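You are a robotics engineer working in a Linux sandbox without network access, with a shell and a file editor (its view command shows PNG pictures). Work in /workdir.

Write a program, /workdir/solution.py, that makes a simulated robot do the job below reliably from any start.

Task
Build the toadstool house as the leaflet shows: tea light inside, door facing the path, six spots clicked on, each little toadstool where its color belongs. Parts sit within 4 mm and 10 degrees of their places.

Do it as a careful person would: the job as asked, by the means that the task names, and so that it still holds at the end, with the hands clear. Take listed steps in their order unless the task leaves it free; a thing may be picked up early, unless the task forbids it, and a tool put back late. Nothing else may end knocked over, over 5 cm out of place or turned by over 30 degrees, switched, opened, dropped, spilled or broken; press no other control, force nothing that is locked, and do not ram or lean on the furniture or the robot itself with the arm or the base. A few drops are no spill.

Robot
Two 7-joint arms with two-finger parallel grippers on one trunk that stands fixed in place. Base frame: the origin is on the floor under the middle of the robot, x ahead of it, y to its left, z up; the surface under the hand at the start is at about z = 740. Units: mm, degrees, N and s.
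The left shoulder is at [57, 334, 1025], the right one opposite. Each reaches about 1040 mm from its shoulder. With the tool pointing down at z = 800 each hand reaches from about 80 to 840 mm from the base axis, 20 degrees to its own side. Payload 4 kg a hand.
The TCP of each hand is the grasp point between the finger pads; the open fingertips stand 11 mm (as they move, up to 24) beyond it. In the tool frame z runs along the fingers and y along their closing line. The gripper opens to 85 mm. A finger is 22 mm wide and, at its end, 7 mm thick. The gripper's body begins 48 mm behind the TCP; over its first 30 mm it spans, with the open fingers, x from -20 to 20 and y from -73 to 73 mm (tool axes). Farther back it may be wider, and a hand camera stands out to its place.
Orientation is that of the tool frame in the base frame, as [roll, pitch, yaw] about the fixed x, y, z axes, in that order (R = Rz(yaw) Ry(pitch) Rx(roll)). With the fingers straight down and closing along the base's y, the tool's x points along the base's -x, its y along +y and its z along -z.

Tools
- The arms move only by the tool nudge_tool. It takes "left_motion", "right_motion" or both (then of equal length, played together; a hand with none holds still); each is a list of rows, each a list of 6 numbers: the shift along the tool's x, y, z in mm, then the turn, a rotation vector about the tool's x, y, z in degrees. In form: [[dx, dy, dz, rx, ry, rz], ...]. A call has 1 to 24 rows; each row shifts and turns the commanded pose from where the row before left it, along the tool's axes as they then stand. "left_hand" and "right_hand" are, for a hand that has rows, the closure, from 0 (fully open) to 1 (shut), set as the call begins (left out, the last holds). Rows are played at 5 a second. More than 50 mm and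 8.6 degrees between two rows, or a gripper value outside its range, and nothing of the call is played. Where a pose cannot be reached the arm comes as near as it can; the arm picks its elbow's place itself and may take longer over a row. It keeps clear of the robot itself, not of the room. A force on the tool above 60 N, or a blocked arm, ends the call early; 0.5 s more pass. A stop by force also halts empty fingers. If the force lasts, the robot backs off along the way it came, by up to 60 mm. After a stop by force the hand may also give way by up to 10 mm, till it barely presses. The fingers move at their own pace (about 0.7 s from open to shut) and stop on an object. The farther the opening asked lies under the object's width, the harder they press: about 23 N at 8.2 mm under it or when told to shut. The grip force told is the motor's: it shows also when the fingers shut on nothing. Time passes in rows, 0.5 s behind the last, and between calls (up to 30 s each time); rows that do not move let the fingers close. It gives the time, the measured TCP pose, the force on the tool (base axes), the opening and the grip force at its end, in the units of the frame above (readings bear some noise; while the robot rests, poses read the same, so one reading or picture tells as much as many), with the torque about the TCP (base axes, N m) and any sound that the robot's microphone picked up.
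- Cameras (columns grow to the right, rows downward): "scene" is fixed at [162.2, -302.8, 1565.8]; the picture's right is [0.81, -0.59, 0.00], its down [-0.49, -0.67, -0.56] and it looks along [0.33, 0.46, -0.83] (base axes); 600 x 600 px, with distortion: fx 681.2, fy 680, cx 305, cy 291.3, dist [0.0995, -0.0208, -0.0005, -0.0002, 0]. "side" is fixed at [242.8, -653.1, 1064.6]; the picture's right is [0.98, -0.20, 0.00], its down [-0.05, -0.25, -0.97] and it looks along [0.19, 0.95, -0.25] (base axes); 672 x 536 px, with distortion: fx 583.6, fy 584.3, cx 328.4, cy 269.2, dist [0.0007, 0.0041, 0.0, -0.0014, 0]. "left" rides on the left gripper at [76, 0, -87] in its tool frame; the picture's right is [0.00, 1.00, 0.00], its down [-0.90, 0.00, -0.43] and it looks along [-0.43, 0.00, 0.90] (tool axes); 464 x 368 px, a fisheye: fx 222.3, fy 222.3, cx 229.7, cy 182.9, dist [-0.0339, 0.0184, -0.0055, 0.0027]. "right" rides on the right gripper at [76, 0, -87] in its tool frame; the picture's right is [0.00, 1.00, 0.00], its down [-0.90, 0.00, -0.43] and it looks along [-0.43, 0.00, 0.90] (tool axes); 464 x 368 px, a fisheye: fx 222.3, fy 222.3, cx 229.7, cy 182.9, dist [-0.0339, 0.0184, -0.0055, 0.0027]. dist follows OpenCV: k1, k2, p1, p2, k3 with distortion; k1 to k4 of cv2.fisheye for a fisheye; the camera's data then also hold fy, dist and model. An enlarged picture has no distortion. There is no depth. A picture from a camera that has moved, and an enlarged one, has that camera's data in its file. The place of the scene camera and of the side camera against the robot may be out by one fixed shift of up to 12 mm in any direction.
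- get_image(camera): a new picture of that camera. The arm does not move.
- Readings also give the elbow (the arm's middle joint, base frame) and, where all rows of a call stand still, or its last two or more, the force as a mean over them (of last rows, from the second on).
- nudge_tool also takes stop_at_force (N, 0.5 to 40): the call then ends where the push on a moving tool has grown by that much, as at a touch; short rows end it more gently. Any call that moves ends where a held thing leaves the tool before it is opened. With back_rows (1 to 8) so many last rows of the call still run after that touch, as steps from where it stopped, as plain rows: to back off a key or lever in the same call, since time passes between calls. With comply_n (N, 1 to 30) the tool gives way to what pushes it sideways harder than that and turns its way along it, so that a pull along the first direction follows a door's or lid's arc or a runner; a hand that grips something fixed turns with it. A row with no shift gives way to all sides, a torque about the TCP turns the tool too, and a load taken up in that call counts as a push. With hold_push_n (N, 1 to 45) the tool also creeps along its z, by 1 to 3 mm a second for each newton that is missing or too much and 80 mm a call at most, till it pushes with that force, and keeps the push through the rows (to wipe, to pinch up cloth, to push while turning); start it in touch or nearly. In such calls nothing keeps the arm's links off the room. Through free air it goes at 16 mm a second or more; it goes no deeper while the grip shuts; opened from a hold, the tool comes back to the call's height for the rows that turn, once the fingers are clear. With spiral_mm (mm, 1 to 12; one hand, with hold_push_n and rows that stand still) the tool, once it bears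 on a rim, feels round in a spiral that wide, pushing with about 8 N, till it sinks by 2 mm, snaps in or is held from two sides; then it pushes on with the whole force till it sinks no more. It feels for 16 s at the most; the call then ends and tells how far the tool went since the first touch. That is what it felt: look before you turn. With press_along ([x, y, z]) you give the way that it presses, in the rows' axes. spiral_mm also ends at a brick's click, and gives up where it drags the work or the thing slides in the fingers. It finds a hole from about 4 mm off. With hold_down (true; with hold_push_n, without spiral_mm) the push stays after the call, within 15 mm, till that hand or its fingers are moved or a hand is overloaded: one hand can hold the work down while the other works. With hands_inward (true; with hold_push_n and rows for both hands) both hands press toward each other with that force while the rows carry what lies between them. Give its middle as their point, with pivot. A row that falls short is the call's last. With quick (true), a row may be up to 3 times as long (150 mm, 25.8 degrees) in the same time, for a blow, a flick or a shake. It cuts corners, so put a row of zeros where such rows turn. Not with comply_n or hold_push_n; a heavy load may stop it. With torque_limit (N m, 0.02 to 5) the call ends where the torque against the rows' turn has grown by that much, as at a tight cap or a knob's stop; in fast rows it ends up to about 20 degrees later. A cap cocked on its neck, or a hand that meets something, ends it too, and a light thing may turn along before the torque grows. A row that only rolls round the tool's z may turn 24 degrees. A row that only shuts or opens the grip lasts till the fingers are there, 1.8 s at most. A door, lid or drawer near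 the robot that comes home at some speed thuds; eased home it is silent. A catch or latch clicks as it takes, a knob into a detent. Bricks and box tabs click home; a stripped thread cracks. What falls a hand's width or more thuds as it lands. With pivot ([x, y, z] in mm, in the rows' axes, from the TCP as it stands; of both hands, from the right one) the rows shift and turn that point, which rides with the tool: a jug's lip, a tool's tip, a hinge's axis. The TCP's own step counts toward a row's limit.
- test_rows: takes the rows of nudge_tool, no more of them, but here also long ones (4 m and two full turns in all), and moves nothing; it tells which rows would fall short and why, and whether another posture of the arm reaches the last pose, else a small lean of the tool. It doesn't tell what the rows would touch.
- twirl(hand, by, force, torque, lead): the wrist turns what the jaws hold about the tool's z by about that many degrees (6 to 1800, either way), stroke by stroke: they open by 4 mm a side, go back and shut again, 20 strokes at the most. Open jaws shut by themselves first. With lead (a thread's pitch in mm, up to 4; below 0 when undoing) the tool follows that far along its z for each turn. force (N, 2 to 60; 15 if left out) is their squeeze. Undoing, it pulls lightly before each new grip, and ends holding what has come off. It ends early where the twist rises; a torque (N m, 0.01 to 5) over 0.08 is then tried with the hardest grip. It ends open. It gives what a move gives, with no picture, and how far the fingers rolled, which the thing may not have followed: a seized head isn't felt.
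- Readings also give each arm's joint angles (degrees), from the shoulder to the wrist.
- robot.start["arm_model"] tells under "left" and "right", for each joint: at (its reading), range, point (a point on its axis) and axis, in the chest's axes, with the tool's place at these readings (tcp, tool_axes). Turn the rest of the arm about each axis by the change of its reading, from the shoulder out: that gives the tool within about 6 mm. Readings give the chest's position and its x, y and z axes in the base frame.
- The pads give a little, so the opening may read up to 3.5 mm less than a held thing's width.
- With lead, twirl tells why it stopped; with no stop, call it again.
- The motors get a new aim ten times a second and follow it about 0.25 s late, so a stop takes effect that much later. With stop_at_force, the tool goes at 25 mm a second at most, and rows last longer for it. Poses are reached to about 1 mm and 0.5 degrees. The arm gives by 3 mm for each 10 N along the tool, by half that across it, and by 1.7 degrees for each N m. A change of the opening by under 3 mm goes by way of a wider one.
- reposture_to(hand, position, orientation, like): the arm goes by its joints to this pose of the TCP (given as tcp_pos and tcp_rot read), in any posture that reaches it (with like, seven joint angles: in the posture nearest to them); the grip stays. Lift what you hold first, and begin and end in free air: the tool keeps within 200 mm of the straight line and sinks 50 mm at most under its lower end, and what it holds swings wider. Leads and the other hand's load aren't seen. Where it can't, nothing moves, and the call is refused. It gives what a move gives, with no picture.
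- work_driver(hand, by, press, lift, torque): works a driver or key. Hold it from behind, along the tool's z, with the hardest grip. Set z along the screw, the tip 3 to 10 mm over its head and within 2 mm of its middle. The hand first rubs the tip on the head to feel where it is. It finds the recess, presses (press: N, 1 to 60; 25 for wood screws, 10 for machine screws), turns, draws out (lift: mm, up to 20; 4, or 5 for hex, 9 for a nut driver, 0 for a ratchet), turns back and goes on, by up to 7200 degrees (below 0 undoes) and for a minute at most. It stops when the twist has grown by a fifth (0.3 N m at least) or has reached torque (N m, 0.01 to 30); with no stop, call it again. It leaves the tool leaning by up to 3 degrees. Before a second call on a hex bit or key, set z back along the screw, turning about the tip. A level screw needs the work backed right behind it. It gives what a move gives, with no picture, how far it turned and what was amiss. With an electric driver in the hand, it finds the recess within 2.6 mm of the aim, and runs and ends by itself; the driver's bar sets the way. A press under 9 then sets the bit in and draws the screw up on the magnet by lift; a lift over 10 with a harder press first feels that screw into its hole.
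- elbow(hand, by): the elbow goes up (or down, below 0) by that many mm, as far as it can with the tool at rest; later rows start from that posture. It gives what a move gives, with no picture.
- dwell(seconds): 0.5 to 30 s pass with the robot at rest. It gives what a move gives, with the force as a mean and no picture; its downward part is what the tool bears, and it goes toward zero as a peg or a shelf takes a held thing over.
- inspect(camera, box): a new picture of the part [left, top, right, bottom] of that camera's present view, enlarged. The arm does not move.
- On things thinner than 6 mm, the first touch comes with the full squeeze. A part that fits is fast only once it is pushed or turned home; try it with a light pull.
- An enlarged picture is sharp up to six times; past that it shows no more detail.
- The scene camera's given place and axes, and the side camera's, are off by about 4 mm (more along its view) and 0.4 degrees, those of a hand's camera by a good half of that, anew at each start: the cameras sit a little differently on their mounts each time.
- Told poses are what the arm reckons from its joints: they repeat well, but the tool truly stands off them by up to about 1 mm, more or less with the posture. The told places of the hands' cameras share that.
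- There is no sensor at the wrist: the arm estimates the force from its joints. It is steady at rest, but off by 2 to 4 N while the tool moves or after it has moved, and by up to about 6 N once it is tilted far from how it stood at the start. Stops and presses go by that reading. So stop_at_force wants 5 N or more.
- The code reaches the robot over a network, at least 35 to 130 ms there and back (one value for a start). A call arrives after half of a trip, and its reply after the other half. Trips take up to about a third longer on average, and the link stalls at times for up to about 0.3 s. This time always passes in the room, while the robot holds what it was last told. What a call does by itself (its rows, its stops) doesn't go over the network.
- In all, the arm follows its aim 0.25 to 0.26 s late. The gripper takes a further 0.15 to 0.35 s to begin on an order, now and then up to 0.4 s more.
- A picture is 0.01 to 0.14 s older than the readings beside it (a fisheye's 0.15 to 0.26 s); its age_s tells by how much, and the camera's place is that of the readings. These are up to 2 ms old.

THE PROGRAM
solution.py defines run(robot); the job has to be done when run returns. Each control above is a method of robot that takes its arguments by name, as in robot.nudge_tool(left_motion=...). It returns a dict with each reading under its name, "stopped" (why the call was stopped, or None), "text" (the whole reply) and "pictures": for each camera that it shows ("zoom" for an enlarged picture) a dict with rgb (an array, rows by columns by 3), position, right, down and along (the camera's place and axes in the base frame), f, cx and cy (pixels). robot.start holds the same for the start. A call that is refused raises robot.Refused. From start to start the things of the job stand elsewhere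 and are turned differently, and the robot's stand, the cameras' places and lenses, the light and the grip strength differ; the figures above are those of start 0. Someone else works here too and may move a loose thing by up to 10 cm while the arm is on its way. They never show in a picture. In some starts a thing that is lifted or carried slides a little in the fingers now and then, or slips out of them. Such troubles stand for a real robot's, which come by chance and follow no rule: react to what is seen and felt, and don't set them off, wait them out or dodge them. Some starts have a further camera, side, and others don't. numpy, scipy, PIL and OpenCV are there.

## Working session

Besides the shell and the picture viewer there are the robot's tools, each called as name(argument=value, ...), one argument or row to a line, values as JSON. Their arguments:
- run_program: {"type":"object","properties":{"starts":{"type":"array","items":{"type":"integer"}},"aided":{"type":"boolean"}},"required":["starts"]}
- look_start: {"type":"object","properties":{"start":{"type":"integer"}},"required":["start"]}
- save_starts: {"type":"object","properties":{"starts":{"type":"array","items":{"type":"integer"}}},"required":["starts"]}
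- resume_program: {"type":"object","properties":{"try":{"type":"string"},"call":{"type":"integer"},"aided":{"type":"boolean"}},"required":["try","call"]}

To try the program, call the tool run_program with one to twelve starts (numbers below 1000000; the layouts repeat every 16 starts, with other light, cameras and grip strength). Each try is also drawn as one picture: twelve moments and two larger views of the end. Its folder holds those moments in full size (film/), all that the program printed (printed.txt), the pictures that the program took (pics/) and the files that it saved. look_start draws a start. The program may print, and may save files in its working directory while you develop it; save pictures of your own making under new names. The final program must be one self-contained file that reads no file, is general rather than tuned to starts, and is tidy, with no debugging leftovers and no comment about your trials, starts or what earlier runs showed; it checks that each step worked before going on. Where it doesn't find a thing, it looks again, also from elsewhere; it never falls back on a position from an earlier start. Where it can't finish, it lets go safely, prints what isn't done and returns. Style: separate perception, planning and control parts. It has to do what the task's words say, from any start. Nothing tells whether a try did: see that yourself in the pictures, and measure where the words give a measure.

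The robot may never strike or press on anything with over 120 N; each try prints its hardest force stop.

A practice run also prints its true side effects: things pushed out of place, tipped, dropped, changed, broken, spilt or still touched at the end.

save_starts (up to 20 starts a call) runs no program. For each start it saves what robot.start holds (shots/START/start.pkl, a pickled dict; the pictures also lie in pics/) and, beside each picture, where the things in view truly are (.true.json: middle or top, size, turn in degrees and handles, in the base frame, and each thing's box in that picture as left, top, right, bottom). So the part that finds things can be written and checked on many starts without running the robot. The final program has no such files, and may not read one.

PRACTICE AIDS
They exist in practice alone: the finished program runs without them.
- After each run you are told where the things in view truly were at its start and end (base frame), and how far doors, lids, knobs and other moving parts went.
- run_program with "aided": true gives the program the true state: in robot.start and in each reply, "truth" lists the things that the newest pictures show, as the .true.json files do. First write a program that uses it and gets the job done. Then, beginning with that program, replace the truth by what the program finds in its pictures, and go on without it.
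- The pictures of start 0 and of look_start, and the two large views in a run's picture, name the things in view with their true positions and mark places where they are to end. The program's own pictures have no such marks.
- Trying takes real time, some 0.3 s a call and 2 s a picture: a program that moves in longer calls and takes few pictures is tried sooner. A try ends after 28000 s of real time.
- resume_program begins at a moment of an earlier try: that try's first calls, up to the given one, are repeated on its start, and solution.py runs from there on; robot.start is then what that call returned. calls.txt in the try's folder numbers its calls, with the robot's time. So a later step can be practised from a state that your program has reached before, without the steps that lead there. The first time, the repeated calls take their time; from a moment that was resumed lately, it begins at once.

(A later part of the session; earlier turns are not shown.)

```bash
cd /workdir; d=$(ls -d runs/* | tail -1); cat $d/printed.txt | cut -c1-700; ls $d/pics | grep png | tr '\n' ' '; cat $d/calls.txt | cut -c1-150
```

```text
nudge 0.735051155090332 ['stopped', 'text', 'clock', 'left_tcp_pos', 'left_tcp_rot', 'left_force', 'left_torque', 'left_width', 'left_grip_force', 'left_joint angles', 'left_elbow', 'right_tcp_pos', 'right_tcp_rot', 'right_force', 'right_torque', 'right_width', 'right_grip_force', 'right_joint angles', 'right_elbow', "left joints allow a turn about the tool's z of", 'chest position', 'chest axes', 'pictures'] []
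clock: 1.2
left_tcp_pos: [476.3, 261.3, 934.9]
left_tcp_rot: [-180.0, -0.1, -180.0]
left_force: [-1.3, -0.3, 0.2]
left_torque: [0.07, -0.22, 0.07]
left_width: 85.1
left_grip_force: 0.1
left_joint angles: [-31.4, 38.1, -65.6, 99.3, 37.3, 67.8, 135.4]
left_elbow: [273.0, 471.0, 1360.0]
right_tcp_pos: [512.6, -181.3, 1023.5]
right_tcp_rot: [180.0, 0.1, -179.9]
right_force: [0.0, 0.4, 0.4]
right_torque: [-0.07, 0.03, -0.04]
right_width: 85.1
right_grip_force: 0.0
right_joint angles: [-9.1, 30.7, -45.7, 78.9, 21.9, 79.3, 143.6]
right_elbow: [267.1, -369.9, 1389.2]
left joints allow a turn about the tool's z of: [70.0, -360.0]
chest position: [-0.2, 0.0, 1024.7]
chest axes: [[1.0, 0.0, 0.0], [0.0, 1.0, 0.0], [0.0, 0.0, 1.0]]
1.0943272113800049 {'position': array([ 400.3,  261.9, 1021.7]), 'right': array([ 2.2e-03,  1.0e+00, -5.0e-04]), 'down': array([ 0.9034, -0.0018,  0.4289]), 'along': array([ 0.4289, -0.0014, -0.9034]), 'f': 108.2, 'cx': 231.8, 'cy': 231.8, 'age_s': 0.175} (464, 464, 3) 0.49 times; it has an f, cx and cy of its own
0.6888880729675293 {'position': array([ 400.3,  262.1, 1021.7]), 'right': array([ 2.e-03,  1.e+00, -5.e-04]), 'down': array([ 0.9033, -0.0016,  0.4291]), 'along': array([ 0.4291, -0.0013, -0.9033]), 'f': 369.8, 'cx': 226.1, 'cy': 229.3, 'age_s': 0.192} (464, 464, 3) 1.66 times; it has an f, cx and cy of its own
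0.5655934810638428 {'position': array([ 400.3,  262.1, 1021.7]), 'right': array([ 1.9e-03,  1.0e+00, -5.0e-04]), 'down': array([ 0.9032, -0.0015,  0.4292]), 'along': array([ 0.4292, -0.0012, -0.9032]), 'f': 1252.3, 'cx': 230.3, 'cy': 190.1, 'age_s': 0.176} (464, 464, 3) 5.63 times; it has an f, cx and cy of its own
0.6367580890655518 {'position': array([ 400.3,  262.2, 1021.8]), 'right': array([ 1.8e-03,  1.0e+00, -5.0e-04]), 'down': array([ 0.9031, -0.0014,  0.4294]), 'along': array([ 0.4294, -0.0012, -0.9031]), 'f': 517.6, 'cx': 248.0, 'cy': 536.1, 'age_s': 0.192} (464, 464, 3) 2.33 times; it has an f, cx and cy of its own
0.6404016017913818 {'position': array([ 400.3,  262.2, 1021.8]), 'right': array([ 1.7e-03,  1.0e+00, -5.0e-04]), 'down': array([ 0.9031, -0.0013,  0.4295]), 'along': array([ 0.4295, -0.0012, -0.9031]), 'f': 233.4, 'cx': 500.4, 'cy': 500.4, 'age_s': 0.176} (464, 464, 3) 1.05 times; it has an f, cx and cy of its own
0.6481897830963135 {'position': array([ 400.3,  262.2, 1021.8]), 'right': array([ 1.7e-03,  1.0e+00, -6.0e-04]), 'down': array([ 0.903 , -0.0013,  0.4296]), 'along': array([ 0.4296, -0.0012, -0.903 ]), 'f': 233.4, 'cx': 225.9, 'cy': 121.6, 'age_s': 0.193} (464, 464, 3) 1.05 times; it has an f, cx and cy of its own
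0.3136723041534424 {'stopped': None, 'text': 'left hand would fall short: row 1 (row 1: joint 6, 7 at its end (1 is at the shoulder); short by 1.0 mm and 16.0 degrees; another posture of the arm reaches the last pose)', 'left hand would fall short': 'row 1 (row 1: joint 6, 7 at its end (1 is at the shoulder); short by 1.0 mm and 16.0 degrees; another posture of the arm reaches the last pose)', 'pictures': {}}
{'stopped': None, 'text': 'every row is in reach', 'every row is in reach': '', 'pictures': {}}
{'stopped': None, 'text': 'left hand would fall short: row 1 (row 1: joint 4, 7 at its end (1 is at the shoulder); short by 102.0 mm and 0.0 degrees; no clear posture reaches the last pose from here; it does with the tool turned by [0.0, -30.0, 0.0] degrees about the base axes)', 'left hand would fall short': 'row 1 (row 1: joint 4, 7 at its end (1 is at the shoulder); short by 102.0 mm and 0.0 degrees; no clear posture reaches the last pose from here; it does with the tool turned by [0.0, -30.0, 0.0] degrees about the base axes)', 'pictures': {}}
{'stopped': None, 'text': 'every row is in reach', 'every row is in reach': '', 'pictures': {}}
{'stopped': None, 'text': 'left hand would fall short: row 1, 2, 3 (row 1: joint 6, 7 at its end (1 is at the shoulder); short by 1.0 mm and 16.0 degrees; another posture of the arm reaches the last pose)', 'left hand would fall short': 'row 1, 2, 3 (row 1: joint 6, 7 at its end (1 is at the shoulder); short by 1.0 mm and 16.0 degrees; another posture of the arm reaches the last pose)', 'pictures': {}}
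0.7969768047332764 taken ['stopped', 'text', 'taken', 'pictures']
0.5640759468078613 clock: 2.8
left_tcp_pos: [476.4, 261.7, 935.1]
left_tcp_rot: [-180.0, 0.0, -180.0]
left_force: [-1.2, -1.0, 0.3]
left_mean force: [-1.36, -0.99, 0.35]
left_torque: [0.12, -0.11, 0.03]
left_width: 85.1
left_grip_force: 0.0
left_joint angles: [-31.6, 38.0, -65.6, 99.3, 37.3, 67.8, 135.4]
left_elbow: [272.2, 471.0, 1359.9]
right_tcp_pos: [512.7, -181.3, 1023.5]
right_tcp_rot: [180.0, 0.1, -179.9]
right_force: [-0.2, 0.4, 0.3]
right_mean force: [-0.18, 0.35, 0.34]
right_torque: [-0.05, 0.01, -0.01]
right_width: 85.1
right_grip_force: 0.0
right_joint angles: [-9.1, 30.7, -45.7, 78.9, 21.9, 79.3, 143.6]
right_elbow: [267.1, -369.9, 1389.2]
chest position: [-0.2, 0.0, 1024.7]
chest axes: [[1.0, 0.0, 0.0], [0.0, 1.0, 0.0], [0.0, 0.0, 1.0]] ['stopped', 'text', 'clock', 'left_tcp_pos', 'left_tcp_rot', 'left_force', 'left_mean force', 'left_torque', 'left_width', 'left_grip_force', 'left_joint angles', 'left_elbow', 'right_tcp_pos', 'right_tcp_rot', 'right_force', 'right_mean force', 'right_torque', 'right_width', 'right_grip_force', 'right_joint angles', 'right_elbow', 'chest position', 'chest axes', 'pictures']
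1.4652369022369385 clock: 5.0
left_tcp_pos: [476.4, 261.8, 935.2]
left_tcp_rot: [-180.0, 0.0, -180.0]
left_force: [-0.8, -1.1, 0.8]
left_torque: [0.14, -0.13, -0.04]
left_width: 85.1
left_grip_force: 0.0
left_joint angles: [-31.6, 38.0, -65.6, 99.3, 37.3, 67.7, 135.4]
left_elbow: [272.2, 471.0, 1359.9]
right_tcp_pos: [511.7, -180.9, 1022.8]
right_tcp_rot: [-179.8, 0.4, -111.7]
right_force: [0.7, 1.2, 1.2]
right_torque: [-0.13, 0.1, 0.01]
right_width: 0.0
right_grip_force: 18.9
right_joint angles: [-15.4, 69.0, -115.6, 79.2, 72.0, 117.3, 175.1]
right_elbow: [433.0, -447.1, 1181.2]
right hand out of reach, approached as far as the arm can: row 4 (row 4: joint 6, 7 at its end (1 is at the shoulder); short by 1.0 mm and 22.0 degrees)
right joints allow a turn about the tool's z of: [360.0, 0.0]
chest position: [-0.2, 0.0, 1024.7]
chest axes: [[1.0, 0.0, 0.0], [0.0, 1.0, 0.0], [0.0, 0.0, 1.0]]
6.376745223999023 clock: 17.2
left_tcp_pos: [500.0, 249.7, 950.4]
left_tcp_rot: [-179.8, 0.2, 89.8]
left_force: [-0.7, 0.1, 1.5]
left_torque: [-0.03, -0.05, -0.01]
left_width: 85.1
left_grip_force: 0.2
left_joint angles: [25.5, 24.7, 22.2, 94.9, -10.4, 62.6, -90.0]
left_elbow: [222.9, 258.9, 1406.0]
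right_tcp_pos: [511.5, -180.8, 1023.1]
right_tcp_rot: [-179.8, 0.3, -111.8]
right_force: [0.2, 2.4, 0.6]
right_torque: [-0.23, 0.08, 0.06]
right_width: 0.0
right_grip_force: 19.1
right_joint angles: [-15.3, 68.8, -115.5, 79.2, 71.9, 117.2, 175.1]
right_elbow: [432.9, -447.0, 1182.0]
chest position: [-0.2, 0.0, 1024.7]
chest axes: [[1.0, 0.0, 0.0], [0.0, 1.0, 0.0], [0.0, 0.0, 1.0]]
2.601943016052246 clock: 23.2
left_tcp_pos: [500.0, 249.9, 950.4]
left_tcp_rot: [-179.8, 0.2, 89.7]
left_force: [-0.2, -0.4, 1.3]
left_mean force: [-0.25, -0.17, 1.16]
left_torque: [0.02, -0.02, -0.04]
left_width: 85.1
left_grip_force: 0.1
left_joint angles: [25.4, 24.7, 22.2, 94.9, -10.4, 62.6, -90.0]
left_elbow: [222.9, 258.9, 1406.0]
right_tcp_pos: [511.5, -180.8, 1023.1]
right_tcp_rot: [-179.8, 0.3, -111.8]
right_force: [0.0, 2.3, 0.2]
right_mean force: [0.06, 2.35, 0.4]
right_torque: [-0.24, 0.08, -0.01]
right_width: 43.1
right_grip_force: 0.0
right_joint angles: [-15.3, 68.8, -115.5, 79.2, 71.9, 117.2, 175.1]
right_elbow: [432.9, -447.0, 1182.0]
right joints allow a turn about the tool's z of: [360.0, 0.0]
chest position: [-0.2, 0.0, 1024.7]
chest axes: [[1.0, 0.0, 0.0], [0.0, 1.0, 0.0], [0.0, 0.0, 1.0]]
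000_left.png 000_right.png 000_scene.png 000_side.png 002_zoom.png 003_zoom.png 004_zoom.png 005_zoom.png 006_zoom.png 007_zoom.png 013_left.png 015_zoom.png 016_zoom.png 019_zoom.png 020_zoom.png 023_zoom.png 1 1.2 s nudge_tool
2 1.2 s inspect
3 1.3 s inspect
4 1.3 s inspect
5 1.4 s inspect
6 1.4 s inspect
7 1.5 s inspect
8 1.5 s test_rows
9 1.6 s test_rows
10 1.6 s test_rows
11 1.7 s test_rows
12 1.7 s test_rows
13 1.8 s get_image
14 2.8 s dwell
15 2.9 s inspect
16 2.9 s inspect
17 5.0 s nudge_tool
18 5.1 s inspect
19 5.1 s inspect
20 17.2 s reposture_to
21 17.2 s inspect
22 23.2 s nudge_tool
```

```bash
cd /workdir; cat > mont.py <<'EOF'
import sys
from PIL import Image
def mont(files,out,cols=2,size=None):
    ims=[Image.open(f).convert('RGB') if isinstance(f,str) else Image.fromarray(f) for f in files]
    if size: ims=[i.resize((size,int(i.height*size/i.width)),Image.LANCZOS) for i in ims]
    w=max(i.width for i in ims);h=max(i.height for i in ims)
    rows=(len(ims)+cols-1)//cols
    W=Image.new('RGB',(w*cols,h*rows))
    for k,i in enumerate(ims): W.paste(i,(w*(k%cols),h*(k//cols)))
    W.save(out)
if __name__=='__main__':
    mont(sys.argv[4:],sys.argv[1],int(sys.argv[2]),int(sys.argv[3]) or None)
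EOF
p=runs/003_start0/pics; python3 mont.py /tmp/a.png 3 0 $p/00[2-7]_zoom.png; python3 mont.py /tmp/b.png 2 560 $p/015_zoom.png $p/016_zoom.png $p/019_zoom.png $p/023_zoom.png $p/020_zoom.png
```

```text
(no output)
```

View /tmp/a.png

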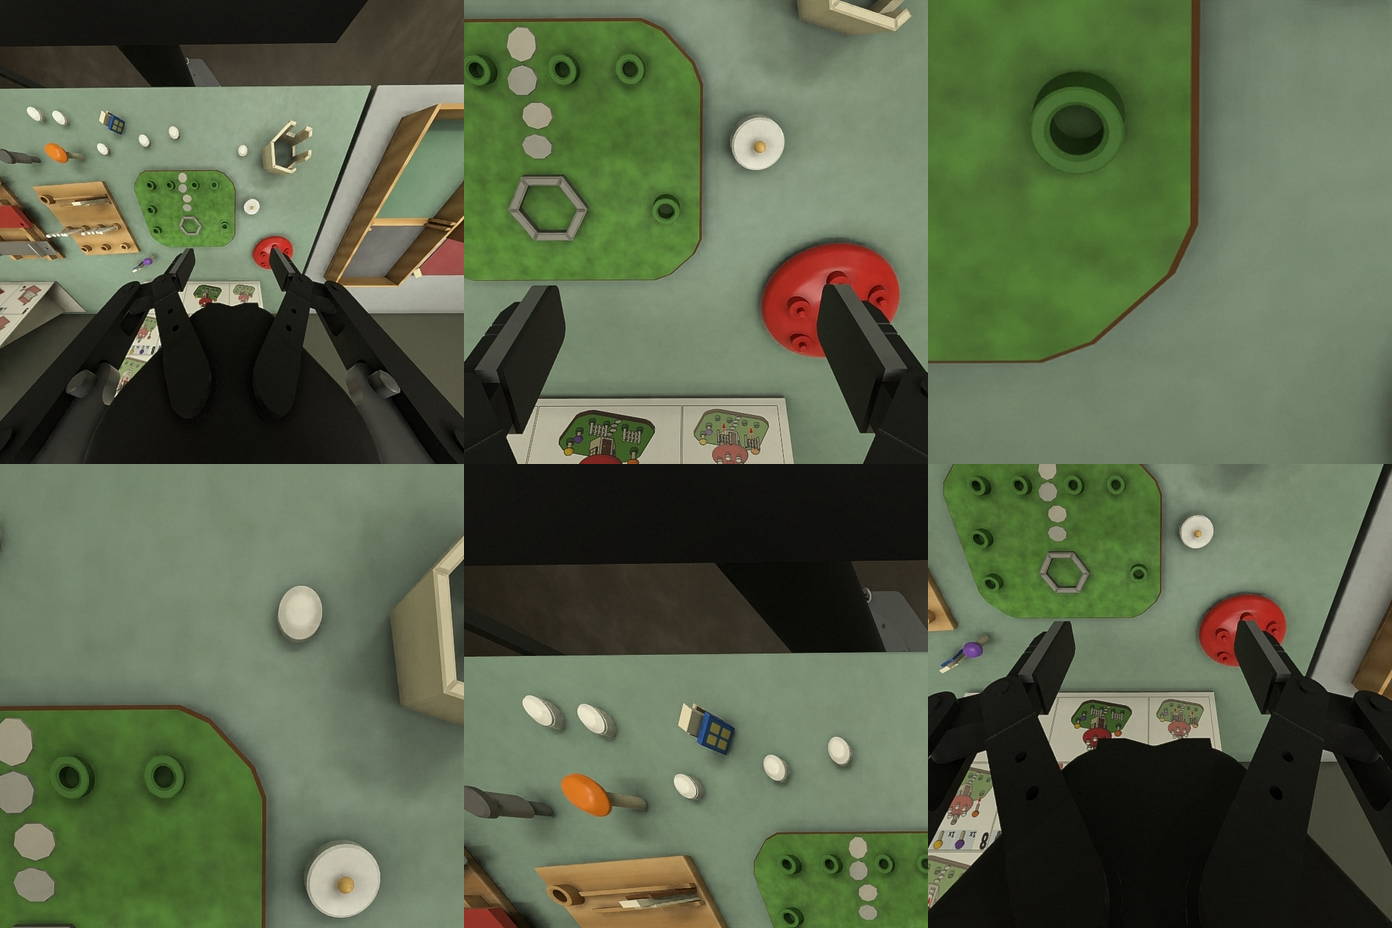

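View /tmp/b.png

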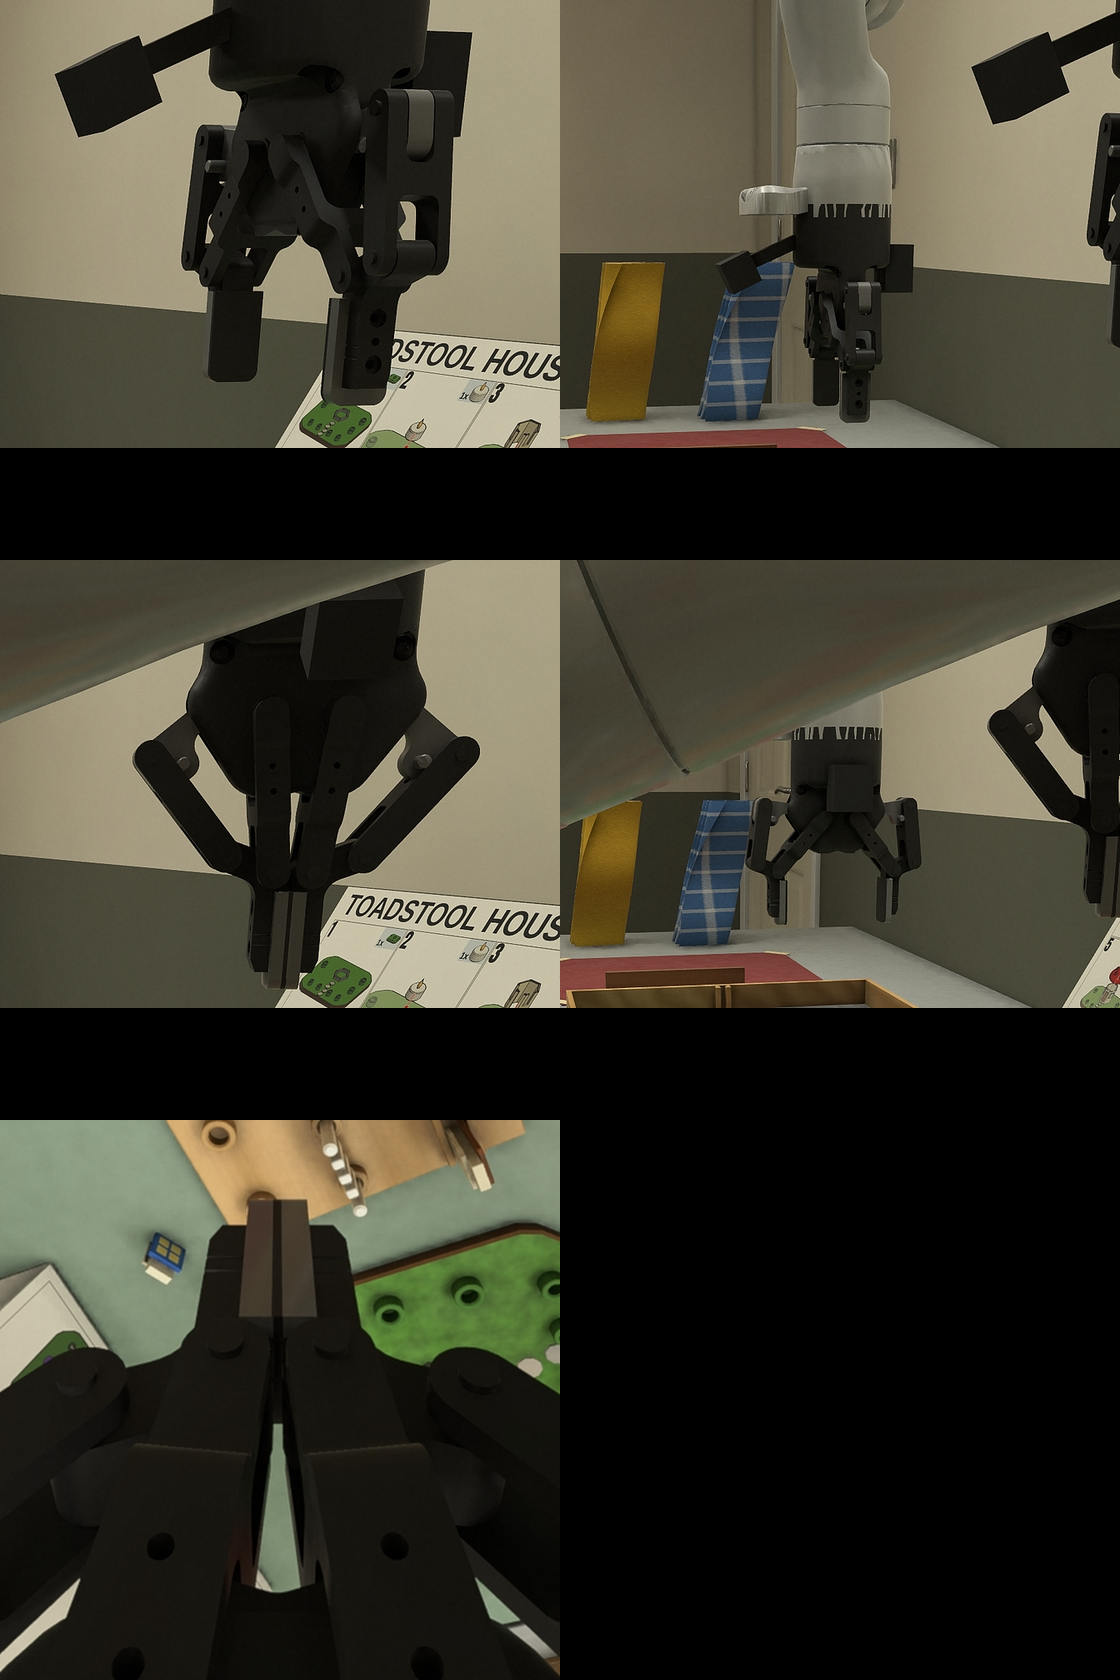

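```bash
cd /workdir; mkdir -p src exp
cat > exp/core0.py <<'EOF'
import numpy as np, cv2
from scipy.spatial.transform import Rotation
UP=np.array([0.,0,1])
def unit(v): v=np.asarray(v,float); return v/max(np.linalg.norm(v),1e-12)
def rotv(v): return Rotation.from_rotvec(np.radians(v)).as_matrix()
def pose(R=None,p=(0,0,0)):
    T=np.eye(4)
    if R is not None: T[:3,:3]=R
    T[:3,3]=p; return T
def inv(T): return pose(T[:3,:3].T,-T[:3,:3].T@T[:3,3])
def apply(T,P): return np.asarray(P,float)@T[:3,:3].T+T[:3,3]
DOWN=np.diag([1.,-1,-1])
def orient(head,lean=(0,0)): return rotv([lean[0],lean[1],0])@rotv([0,0,head])@DOWN
def split(R):
    z=R[:,2]; ax=np.cross(-UP,z); lean=unit(ax)*np.degrees(np.arctan2(np.linalg.norm(ax),-z[2]))
    x=rotv(-lean)@R[:,0]; return np.degrees(np.arctan2(x[1],x[0])),lean[:2]
def wrap(a): return (a+180)%360-180
class Arm:
    def __init__(s,robot,side,state):
        s.robot,s.side,s.state=robot,side,state
        s.sh=np.array([57,334 if side=='left' else -334,1025.]); s.sign=-1 if side=='left' else 1
        s.pic=robot.start['pictures'][side]
        s.mount=inv(s.T)@campose(s.pic)
    @property
    def T(s): return pose(Rotation.from_euler('xyz',s.state[s.side+'_tcp_rot'],degrees=True).as_matrix(),s.state[s.side+'_tcp_pos'])
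    def get(s,k): return s.state[s.side+'_'+k]
    def roll(s,T):
        z=T[:3,2]; W=T[:3,3]-309.5*z; v=W-s.sh; d=min(np.linalg.norm(v),734); v=unit(v)
        a=(421**2-314**2+d*d)/(2*d); E=s.sh+a*v+np.sqrt(max(421**2-a*a,0))*unit(UP-v*v[2]); f=unit(W-E)
        o=unit(f-z*(f@z)); return np.degrees(np.arctan2(-np.cross(o,T[:3,0])@z,o@T[:3,0]))
    def path(s,T0,T1,mm=40,deg=8,k=0):
        h0,l0=split(T0[:3,:3]);h1,l1=split(T1[:3,:3]); dh=wrap(h1-h0)+360*k
        n=max(1,int(np.ceil(max(np.linalg.norm(T1[:3,3]-T0[:3,3])/mm,np.hypot(dh,1.2*np.linalg.norm(l1-l0))/deg))))
        return [pose(orient(h0+dh*t,l0+(l1-l0)*t),T0[:3,3]+(T1[:3,3]-T0[:3,3])*t) for t in np.linspace(0,1,n+1)]
    def move(s,T1,grip=None,mm=40,deg=8,**kw):
        j7=s.sign*s.get('joint angles')[6]; best=None
        for k in (0,-1,1):
            P=s.path(s.T,T1,mm,deg,k); r=np.degrees(np.unwrap(np.radians([s.roll(T) for T in P])))
            r+=360*round((j7-r[0])/360)
            if best is None or abs(r[-1])<best[0]: best=(abs(r[-1]),P)
        P=best[1]; rows=[]
        for A,B in zip(P,P[1:]):
            D=inv(A)@B; rows.append([*D[:3,3],*Rotation.from_matrix(D[:3,:3]).as_rotvec(degrees=True)])
        for i in range(0,len(rows),24):
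            r=s.rows(rows[i:i+24],grip,**kw)
            if r['stopped']: break
        return r
    def rows(s,rows,grip=None,**kw):
        a={s.side+'_motion':[[float(x) for x in q] for q in rows]}
        if grip is not None: a[s.side+'_hand']=float(grip)
        r=s.robot.nudge_tool(**a,**kw); s.state.update(r); return r
    def zoom(s,point,radius):
        C=s.T@s.mount; p=apply(inv(C),point); d=np.linalg.norm(p); th=np.arccos(p[2]/d)
        k=s.pic['dist']; td=th*(1+k[0]*th**2+k[1]*th**4+k[2]*th**6+k[3]*th**8)
        uv=unit(p[:2])*td*s.pic['f']+[s.pic['cx'],s.pic['cy']]; h=max(30,s.pic['f']*np.arctan(radius/d))
        H,W=s.pic['rgb'].shape[:2]
        box=[max(0,uv[0]-h),max(0,uv[1]-h),min(W,uv[0]+h),min(H,uv[1]+h)]
        return s.robot.inspect(camera=s.side,box=[int(round(b)) for b in box])['pictures']['zoom']
def campose(p):
    R=np.c_[p['right'],p['down'],p['along']]; u,_,v=np.linalg.svd(R); return pose(u@v,p['position'])
def tip(w): return 11+np.sqrt(57.5**2-(w/2-5.7)**2)-44
EOF
cat > exp/collect.py <<'EOF'
import pickle
def run(robot):
    st=dict(robot.start); L=Arm(robot,'left',st); R=Arm(robot,'right',st); data=[]
    def shot(A,name,p,rad):
        z=A.zoom(p,rad); data.append(dict(name=name,side=A.side,pic=z,T=A.T,width=A.get('width'),q=A.get('joint angles'),mount=A.mount))
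    def view(A,p,head,dist,ang,tilt=0):
        Rm=orient(head)@rotv([0,tilt,0]); cam=A.mount[:3,3]
        d=np.array([-np.sin(np.radians(ang)),0,np.cos(np.radians(ang))])*dist
        T=pose(Rm,np.array(p)-Rm@(cam+d)); r=A.move(T)
        print(A.side,head,np.round(T[:3,3]),'err',np.round(A.T[:3,3]-T[:3,3],1),'q',A.get('joint angles'),'roll %.0f'%A.roll(A.T),r['stopped'],'REACH' if 'out of reach' in r['text'] else '')
        st.update(robot.dwell(seconds=0.5))
    R.move(pose(orient(100),[350,-450,1050]))
    for h,d,a in ((-120,300,10),(-60,220,10),(0,300,10),(0,200,5),(60,220,10),(120,300,10)):
        view(L,[480,150,755],h,d,a); shot(L,'base',[480,150,755],130); shot(L,'hex',[510,150,755],45)
    for w in (0,0.3,0.6,0.8,1.0,0):
        L.rows([[0]*6]*5,w); print(w,L.get('width')); shot(L,'pads',apply(L.T,[0,0,5]),50 if w<0.5 else 28)
    for name,p,rad,d in (('roof',[606,385,770],72,200),('tea',[461,310,758],28,190),('wall',[354,361,771],55,190),('spot',[316,147,746],16,190)):
        for h in (120,30,-60,-140) if name in('roof','spot') else (-140,-60,30,120):
            view(L,p,h,d,30); shot(L,name,p,rad)
        if name in ('wall','roof'):
            view(L,p,h,d,0); shot(L,name,p,rad)
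    L.move(pose(orient(-100),[350,500,1050]))
    for i,(name,p,rad,d) in enumerate((('chimney',[358,-165,761],28,190),('orange',[353,-66,763],30,190),('window',[303,41,757],26,190),('door',[441,-52,776],36,190),('fence',[513,-73,772],42,190),('purple',[621,7,758],26,190),('yellow',[656,100,760],28,190))):
        hs=(140,60,-30,-120) if i<5 else (130,-100)
        for h in hs[::1 if i%2==0 else -1]:
            view(R,p,h,d,35); shot(R,name,p,rad)
    for h in (90,0,-90):
        view(R,[505,-115,755],h,260,10); shot(R,'rack',[505,-115,755],125)
    for w in (0,0.3,0.6,0.8,1.0,0):
        R.rows([[0]*6]*5,w); shot(R,'pads',apply(R.T,[0,0,5]),50 if w<0.5 else 28)
    for h,d,a in ((-100,300,10),(-40,220,10),(40,300,10),(120,220,10)):
        view(R,[480,150,755],h,d,a); shot(R,'base',[480,150,755],130); shot(R,'hex',[510,150,755],45)
    pickle.dump(data,open('collect.pkl','wb'))
EOF
cat exp/core0.py exp/collect.py > solution.py
```

```text
(no output)
```

run_program(
  starts=[0],
)

```text
start 0: the program ran to its end; ended at 243 s after 204 calls; force stops 0; side effects: none; picture: runs/004_start0/film.png
truly, at the start (base frame, mm): garden base middle [480.0, 150.0, 751.0], turned -90.0 degrees; battery tea light middle [461.0, 310.0, 758.0], turned -100.0 degrees; house wall middle [354.0, 361.0, 771.0], turned -166.0 degrees; door panel middle [441.0, -52.0, 776.0], turned -86.0 degrees; window panel middle [651.0, -41.0, 757.0], turned -60.0 degrees; window panel middle [303.0, 41.0, 757.0], turned 139.0 degrees; toadstool roof middle [606.0, 385.0, 768.0], turned 9.0 degrees; chimney middle [358.0, -165.0, 761.0], turned 1.0 degrees; little toadstool middle [353.0, -66.0, 763.0], turned 25.0 degrees; little toadstool middle [656.0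, 100.0, 760.0], turned 149.0 degrees; little toadstool middle [621.0, 7.0, 758.0], turned 101.0 degrees; picket fence middle [513.0, -73.0, 772.0], turned -86.0 degrees; picket fence middle [519.0, -161.0, 772.0], turned -86.0 degrees; roof spot middle [293.0, -63.0, 746.0], turned 32.0 degrees; roof spot middle [316.0, 147.0, 746.0], turned -88.0 degrees; roof spot middle [287.0, -106.0, 746.0], turned -59.0 degrees
truly, at the end (base frame, mm): garden base middle [480.0, 150.0, 751.0], turned -90.0 degrees; battery tea light middle [461.0, 310.0, 758.0], turned -100.0 degrees; house wall middle [354.0, 361.0, 771.0], turned -166.0 degrees; door panel middle [441.0, -52.0, 776.0], turned -86.0 degrees; window panel middle [651.0, -41.0, 757.0], turned -60.0 degrees; window panel middle [303.0, 41.0, 757.0], turned 139.0 degrees; toadstool roof middle [606.0, 385.0, 768.0], turned 9.0 degrees; chimney middle [358.0, -165.0, 761.0], turned 1.0 degrees; little toadstool middle [353.0, -66.0, 763.0], turned 25.0 degrees; little toadstool middle [656.0, 100.0, 760.0], turned 149.0 degrees; little toadstool middle [621.0, 7.0, 758.0], turned 101.0 degrees; picket fence middle [513.0, -73.0, 772.0], turned -86.0 degrees; picket fence middle [519.0, -161.0, 772.0], turned -86.0 degrees; roof spot middle [293.0, -63.0, 746.0], turned 32.0 degrees; roof spot middle [316.0, 147.0, 746.0], turned -88.0 degrees; roof spot middle [287.0, -106.0, 746.0], turned -59.0 degrees
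5.] err [-0.5 -0.3 -0.5] q [39.7, 40.0, -32.8, 102.2, 28.7, 46.9, 53.4] roll 79 None 
right 60 [320.  70. 825.] err [ 0.4 -0.  -0.5] q [49.2, 38.3, -11.5, 97.7, 9.9, 44.8, -5.4] roll 3 None 
right -30 [332.  24. 825.] err [ 0.3  0.2 -0.1] q [60.9, 34.8, 12.9, 104.5, -11.3, 41.9, -72.0] roll -82 None 
right -120 [286.  12. 825.] err [-0.3  0.1 -0.6] q [83.0, 35.3, 38.1, 112.2, -31.3, 43.0, -146.4] roll -177 None 
right -120 [424. -81. 844.] err [-0.5 -0.3  0.6] q [59.8, 35.9, 38.3, 105.1, -28.9, 49.1, -127.1] roll -154 None 
right -30 [470. -69. 844.] err [-0.   0.7 -0. ] q [42.0, 37.0, 14.7, 95.1, -11.2, 49.6, -53.1] roll -63 None 
right 60 [458. -23. 844.] err [-0.3  0.3 -0.3] q [30.9, 39.0, -10.4, 91.2, 8.3, 50.7, 16.2] roll 23 None 
right 140 [416. -30. 844.] err [ 0.  -0.6 -0.2] q [19.3, 38.9, -32.1, 98.8, 26.1, 49.6, 77.1] roll 100 None 
right 140 [488. -51. 840.] err [ 0.2  0.4 -0.3] q [14.0, 44.2, -32.0, 88.9, 26.6, 54.7, 85.9] roll 107 None 
right 60 [530. -44. 840.] err [-0.7  0.4 -0.8] q [25.0, 44.6, -11.0, 80.6, 9.2, 55.8, 21.9] roll 29 None 
right -30 [542. -90. 840.] err [-0.1  0.2 -0.1] q [34.3, 42.6, 13.8, 84.3, -11.6, 54.3, -47.6] roll -57 None 
right -120 [ 496. -102.  840.] err [ 0.4 -0.3  0.1] q [50.7, 41.4, 37.4, 95.0, -29.6, 53.7, -122.4] roll -148 None 
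right -100 [615. -26. 826.] err [-0.3 -1.  -1.8] q [41.4, 57.5, 30.8, 59.6, -27.4, 69.6, -113.4] roll -129 None 
right 130 [600.  33. 826.] err [ 0.6  0.2 -0.2] q [26.9, 59.7, -18.5, 52.0, 17.0, 70.6, 87.4] roll 96 None 
right 130 [635. 126. 828.] err [-4.1 -6.4 -1.1] q [37.9, 81.1, -16.8, 1.1, 16.6, 97.9, 92.0] roll 92 None REACH
right -100 [650.  67. 828.] err [-0.2  0.2 -0. ] q [34.6, 70.7, 3.6, 23.9, -3.4, 85.3, -133.2] roll -134 None 
right 90 [ 505. -146.  924.] err [-0.9 -0.3 -0.4] q [-4.5, 37.0, -44.3, 89.6, 27.8, 64.5, 44.0] roll 67 None 
right 0 [ 474. -115.  924.] err [0.6 0.3 0.5] q [12.8, 30.2, -21.8, 92.2, 12.3, 60.2, -38.0] roll -27 None 
right -90 [505. -84. 924.] err [0.1 0.1 0.8] q [30.5, 32.8, 2.7, 84.5, -1.7, 62.6, -117.8] roll -120 None 
right -100 [484. 173. 963.] err [-0.8 -0.6  0.1] q [51.4, 54.9, 5.1, 33.9, -3.8, 91.6, -148.2] roll -150 None 
right -40 [451. 174. 884.] err [-0.3  0.3 -0.6] q [48.9, 53.4, -8.0, 52.4, 6.3, 74.7, -95.4] roll -92 None 
right 40 [462. 134. 963.] err [ 0.2  0.1 -0.8] q [39.6, 48.1, -24.3, 51.7, 18.0, 82.9, -18.7] roll -9 None 
right 120 [499. 118. 884.] err [-0.1 -0.5 -0.3] q [30.2, 56.6, -39.9, 55.9, 33.3, 77.1, 56.7] roll 74 None
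```

```bash
cd /workdir; d=$(ls -d runs/* | tail -1); ls $d; cat $d/printed.txt | cut -c1-200 | awk 'NR%2==1'
```

```text
calls.txt
collect.pkl
film
film.png
pics
printed.txt
solution.py
left -120 [493. 170. 964.] err [0.  0.2 0.1] q [-9.8, 32.9, -48.2, 89.1, 25.6, 69.5, 77.3] roll -100 None 
left 0 [456. 151. 964.] err [ 0.  -0.3  0.6] q [12.5, 22.5, -16.1, 95.1, 6.7, 63.1, -30.8] roll 25 None 
left 60 [460. 118. 885.] err [0.5 0.3 0. ] q [28.0, 29.6, 0.6, 99.0, -0.5, 51.5, -87.4] roll 88 None 
0 85.1
0.6 34.4
1.0 0.0
left 120 [593. 405. 856.] err [-0.3  0.5 -0.3] q [0.9, 41.7, 16.1, 83.0, -13.0, 57.3, -101.8] roll 112 None 
left -60 [619. 365. 856.] err [ 0.1  0.4 -0.3] q [-19.3, 47.8, -30.0, 76.5, 24.8, 62.3, 46.3] roll -63 None 
left -140 [665. 433. 883.] err [ 0.1  0.4 -0.7] q [-28.7, 57.5, -48.3, 59.8, 40.0, 77.5, 127.5] roll -149 None 
left -60 [472. 294. 836.] err [ 1.1 -0.1  0.7] q [-15.3, 34.2, -29.0, 108.8, 23.4, 43.1, 33.1] roll -55 None 
left 120 [450. 326. 836.] err [ 0.  -0.1 -0. ] q [15.9, 28.9, 21.1, 115.2, -16.3, 38.3, -104.6] roll 121 None 
left -60 [365. 345. 849.] err [0.3 0.4 1.3] q [-26.7, 21.9, -30.0, 127.4, 19.1, 35.1, 42.5] roll -62 None 
left 120 [343. 377. 849.] err [-0.2 -0.3 -0.5] q [5.6, 17.3, 18.7, 132.4, -10.5, 31.3, -99.2] roll 112 None 
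left 120 [305. 163. 824.] err [-0.4  0.1 -0.2] q [45.6, 22.2, 14.6, 132.0, -11.7, 27.1, -141.6] roll 155 None 
left -60 [327. 131. 824.] err [-0.1  0.3 -0.9] q [9.1, 30.4, -36.8, 124.7, 32.4, 34.4, -9.4] roll -23 None 
right 140 [ 333. -143.  829.] err [ 0.9 -1.  -0.4] q [8.5, 28.7, -34.0, 124.4, 28.4, 34.7, 76.5] roll 105 None 
right -30 [ 387. -182.  829.] err [0.6 0.2 0.1] q [33.7, 26.4, 12.9, 120.8, -10.7, 33.7, -43.5] roll -55 None 
right -120 [336. -95. 831.] err [-0.5  0.8  0.1] q [69.2, 30.0, 39.1, 120.8, -29.8, 38.8, -130.0] roll -161 None 
right 60 [370. -37. 831.] err [0.5 0.1 0.3] q [34.7, 32.8, -12.1, 107.6, 10.1, 40.4, 7.2] roll 16 None 
right 140 [278.  63. 825.] err [-0.5 -0.3 -0.5] q [39.7, 40.0, -32.8, 102.2, 28.7, 46.9, 53.4] roll 79 None 
right -30 [332.  24. 825.] err [ 0.3  0.2 -0.1] q [60.9, 34.8, 12.9, 104.5, -11.3, 41.9, -72.0] roll -82 None 
right -120 [424. -81. 844.] err [-0.5 -0.3  0.6] q [59.8, 35.9, 38.3, 105.1, -28.9, 49.1, -127.1] roll -154 None 
right 60 [458. -23. 844.] err [-0.3  0.3 -0.3] q [30.9, 39.0, -10.4, 91.2, 8.3, 50.7, 16.2] roll 23 None 
right 140 [488. -51. 840.] err [ 0.2  0.4 -0.3] q [14.0, 44.2, -32.0, 88.9, 26.6, 54.7, 85.9] roll 107 None 
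right -30 [542. -90. 840.] err [-0.1  0.2 -0.1] q [34.3, 42.6, 13.8, 84.3, -11.6, 54.3, -47.6] roll -57 None 
right -100 [615. -26. 826.] err [-0.3 -1.  -1.8] q [41.4, 57.5, 30.8, 59.6, -27.4, 69.6, -113.4] roll -129 None 
right 130 [635. 126. 828.] err [-4.1 -6.4 -1.1] q [37.9, 81.1, -16.8, 1.1, 16.6, 97.9, 92.0] roll 92 None REACH
right 90 [ 505. -146.  924.] err [-0.9 -0.3 -0.4] q [-4.5, 37.0, -44.3, 89.6, 27.8, 64.5, 44.0] roll 67 None 
right -90 [505. -84. 924.] err [0.1 0.1 0.8] q [30.5, 32.8, 2.7, 84.5, -1.7, 62.6, -117.8] roll -120 None 
right -40 [451. 174. 884.] err [-0.3  0.3 -0.6] q [48.9, 53.4, -8.0, 52.4, 6.3, 74.7, -95.4] roll -92 None 
right 120 [499. 118. 884.] err [-0.1 -0.5 -0.3] q [30.2, 56.6, -39.9, 55.9, 33.3, 77.1, 56.7] roll 74 None 
```

```bash
cd /workdir
python3 -c "
import pickle
from mont import mont
D=pickle.load(open('runs/004_start0/collect.pkl','rb'))
print([(i,d['name']) for i,d in enumerate(D)])
g=lambda n:[d['pic']['rgb'] for d in D if d['name']==n]
mont(g('roof')[:2]+g('roof')[4:]+g('wall')[:2]+g('wall')[4:]+g('tea')[:1]+g('spot')[:1]+g('chimney')[:1],'/tmp/a.png',3)
mont(g('window')+g('door')[:3]+g('fence')[:2],'/tmp/b.png',3)
mont(g('orange')[:1]+g('purple')[:1]+g('rack')[1:2]+g('base')[2:3]+g('hex')[1:2]+g('pads')[0:1]+g('pads')[2:5],'/tmp/c.png',3)
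"
```

```text
[(0, 'base'), (1, 'hex'), (2, 'base'), (3, 'hex'), (4, 'base'), (5, 'hex'), (6, 'base'), (7, 'hex'), (8, 'base'), (9, 'hex'), (10, 'base'), (11, 'hex'), (12, 'pads'), (13, 'pads'), (14, 'pads'), (15, 'pads'), (16, 'pads'), (17, 'pads'), (18, 'roof'), (19, 'roof'), (20, 'roof'), (21, 'roof'), (22, 'roof'), (23, 'tea'), (24, 'tea'), (25, 'tea'), (26, 'tea'), (27, 'wall'), (28, 'wall'), (29, 'wall'), (30, 'wall'), (31, 'wall'), (32, 'spot'), (33, 'spot'), (34, 'spot'), (35, 'spot'), (36, 'chimney'), (37, 'chimney'), (38, 'chimney'), (39, 'chimney'), (40, 'orange'), (41, 'orange'), (42, 'orange'), (43, 'orange'), (44, 'window'), (45, 'window'), (46, 'window'), (47, 'window'), (48, 'door'), (49, 'door'), (50, 'door'), (51, 'door'), (52, 'fence'), (53, 'fence'), (54, 'fence'), (55, 'fence'), (56, 'purple'), (57, 'purple'), (58, 'yellow'), (59, 'yellow'), (60, 'rack'), (61, 'rack'), (62, 'rack'), (63, 'pads'), (64, 'pads'), (65, 'pads'), (66, 'pads'), (67, 'pads'), (68, 'pads'), (69, 'base'), (70, 'hex'), (71, 'base'), (72, 'hex'), (73, 'base'), (74, 'hex'), (75, 'base'), (76, 'hex')]
```

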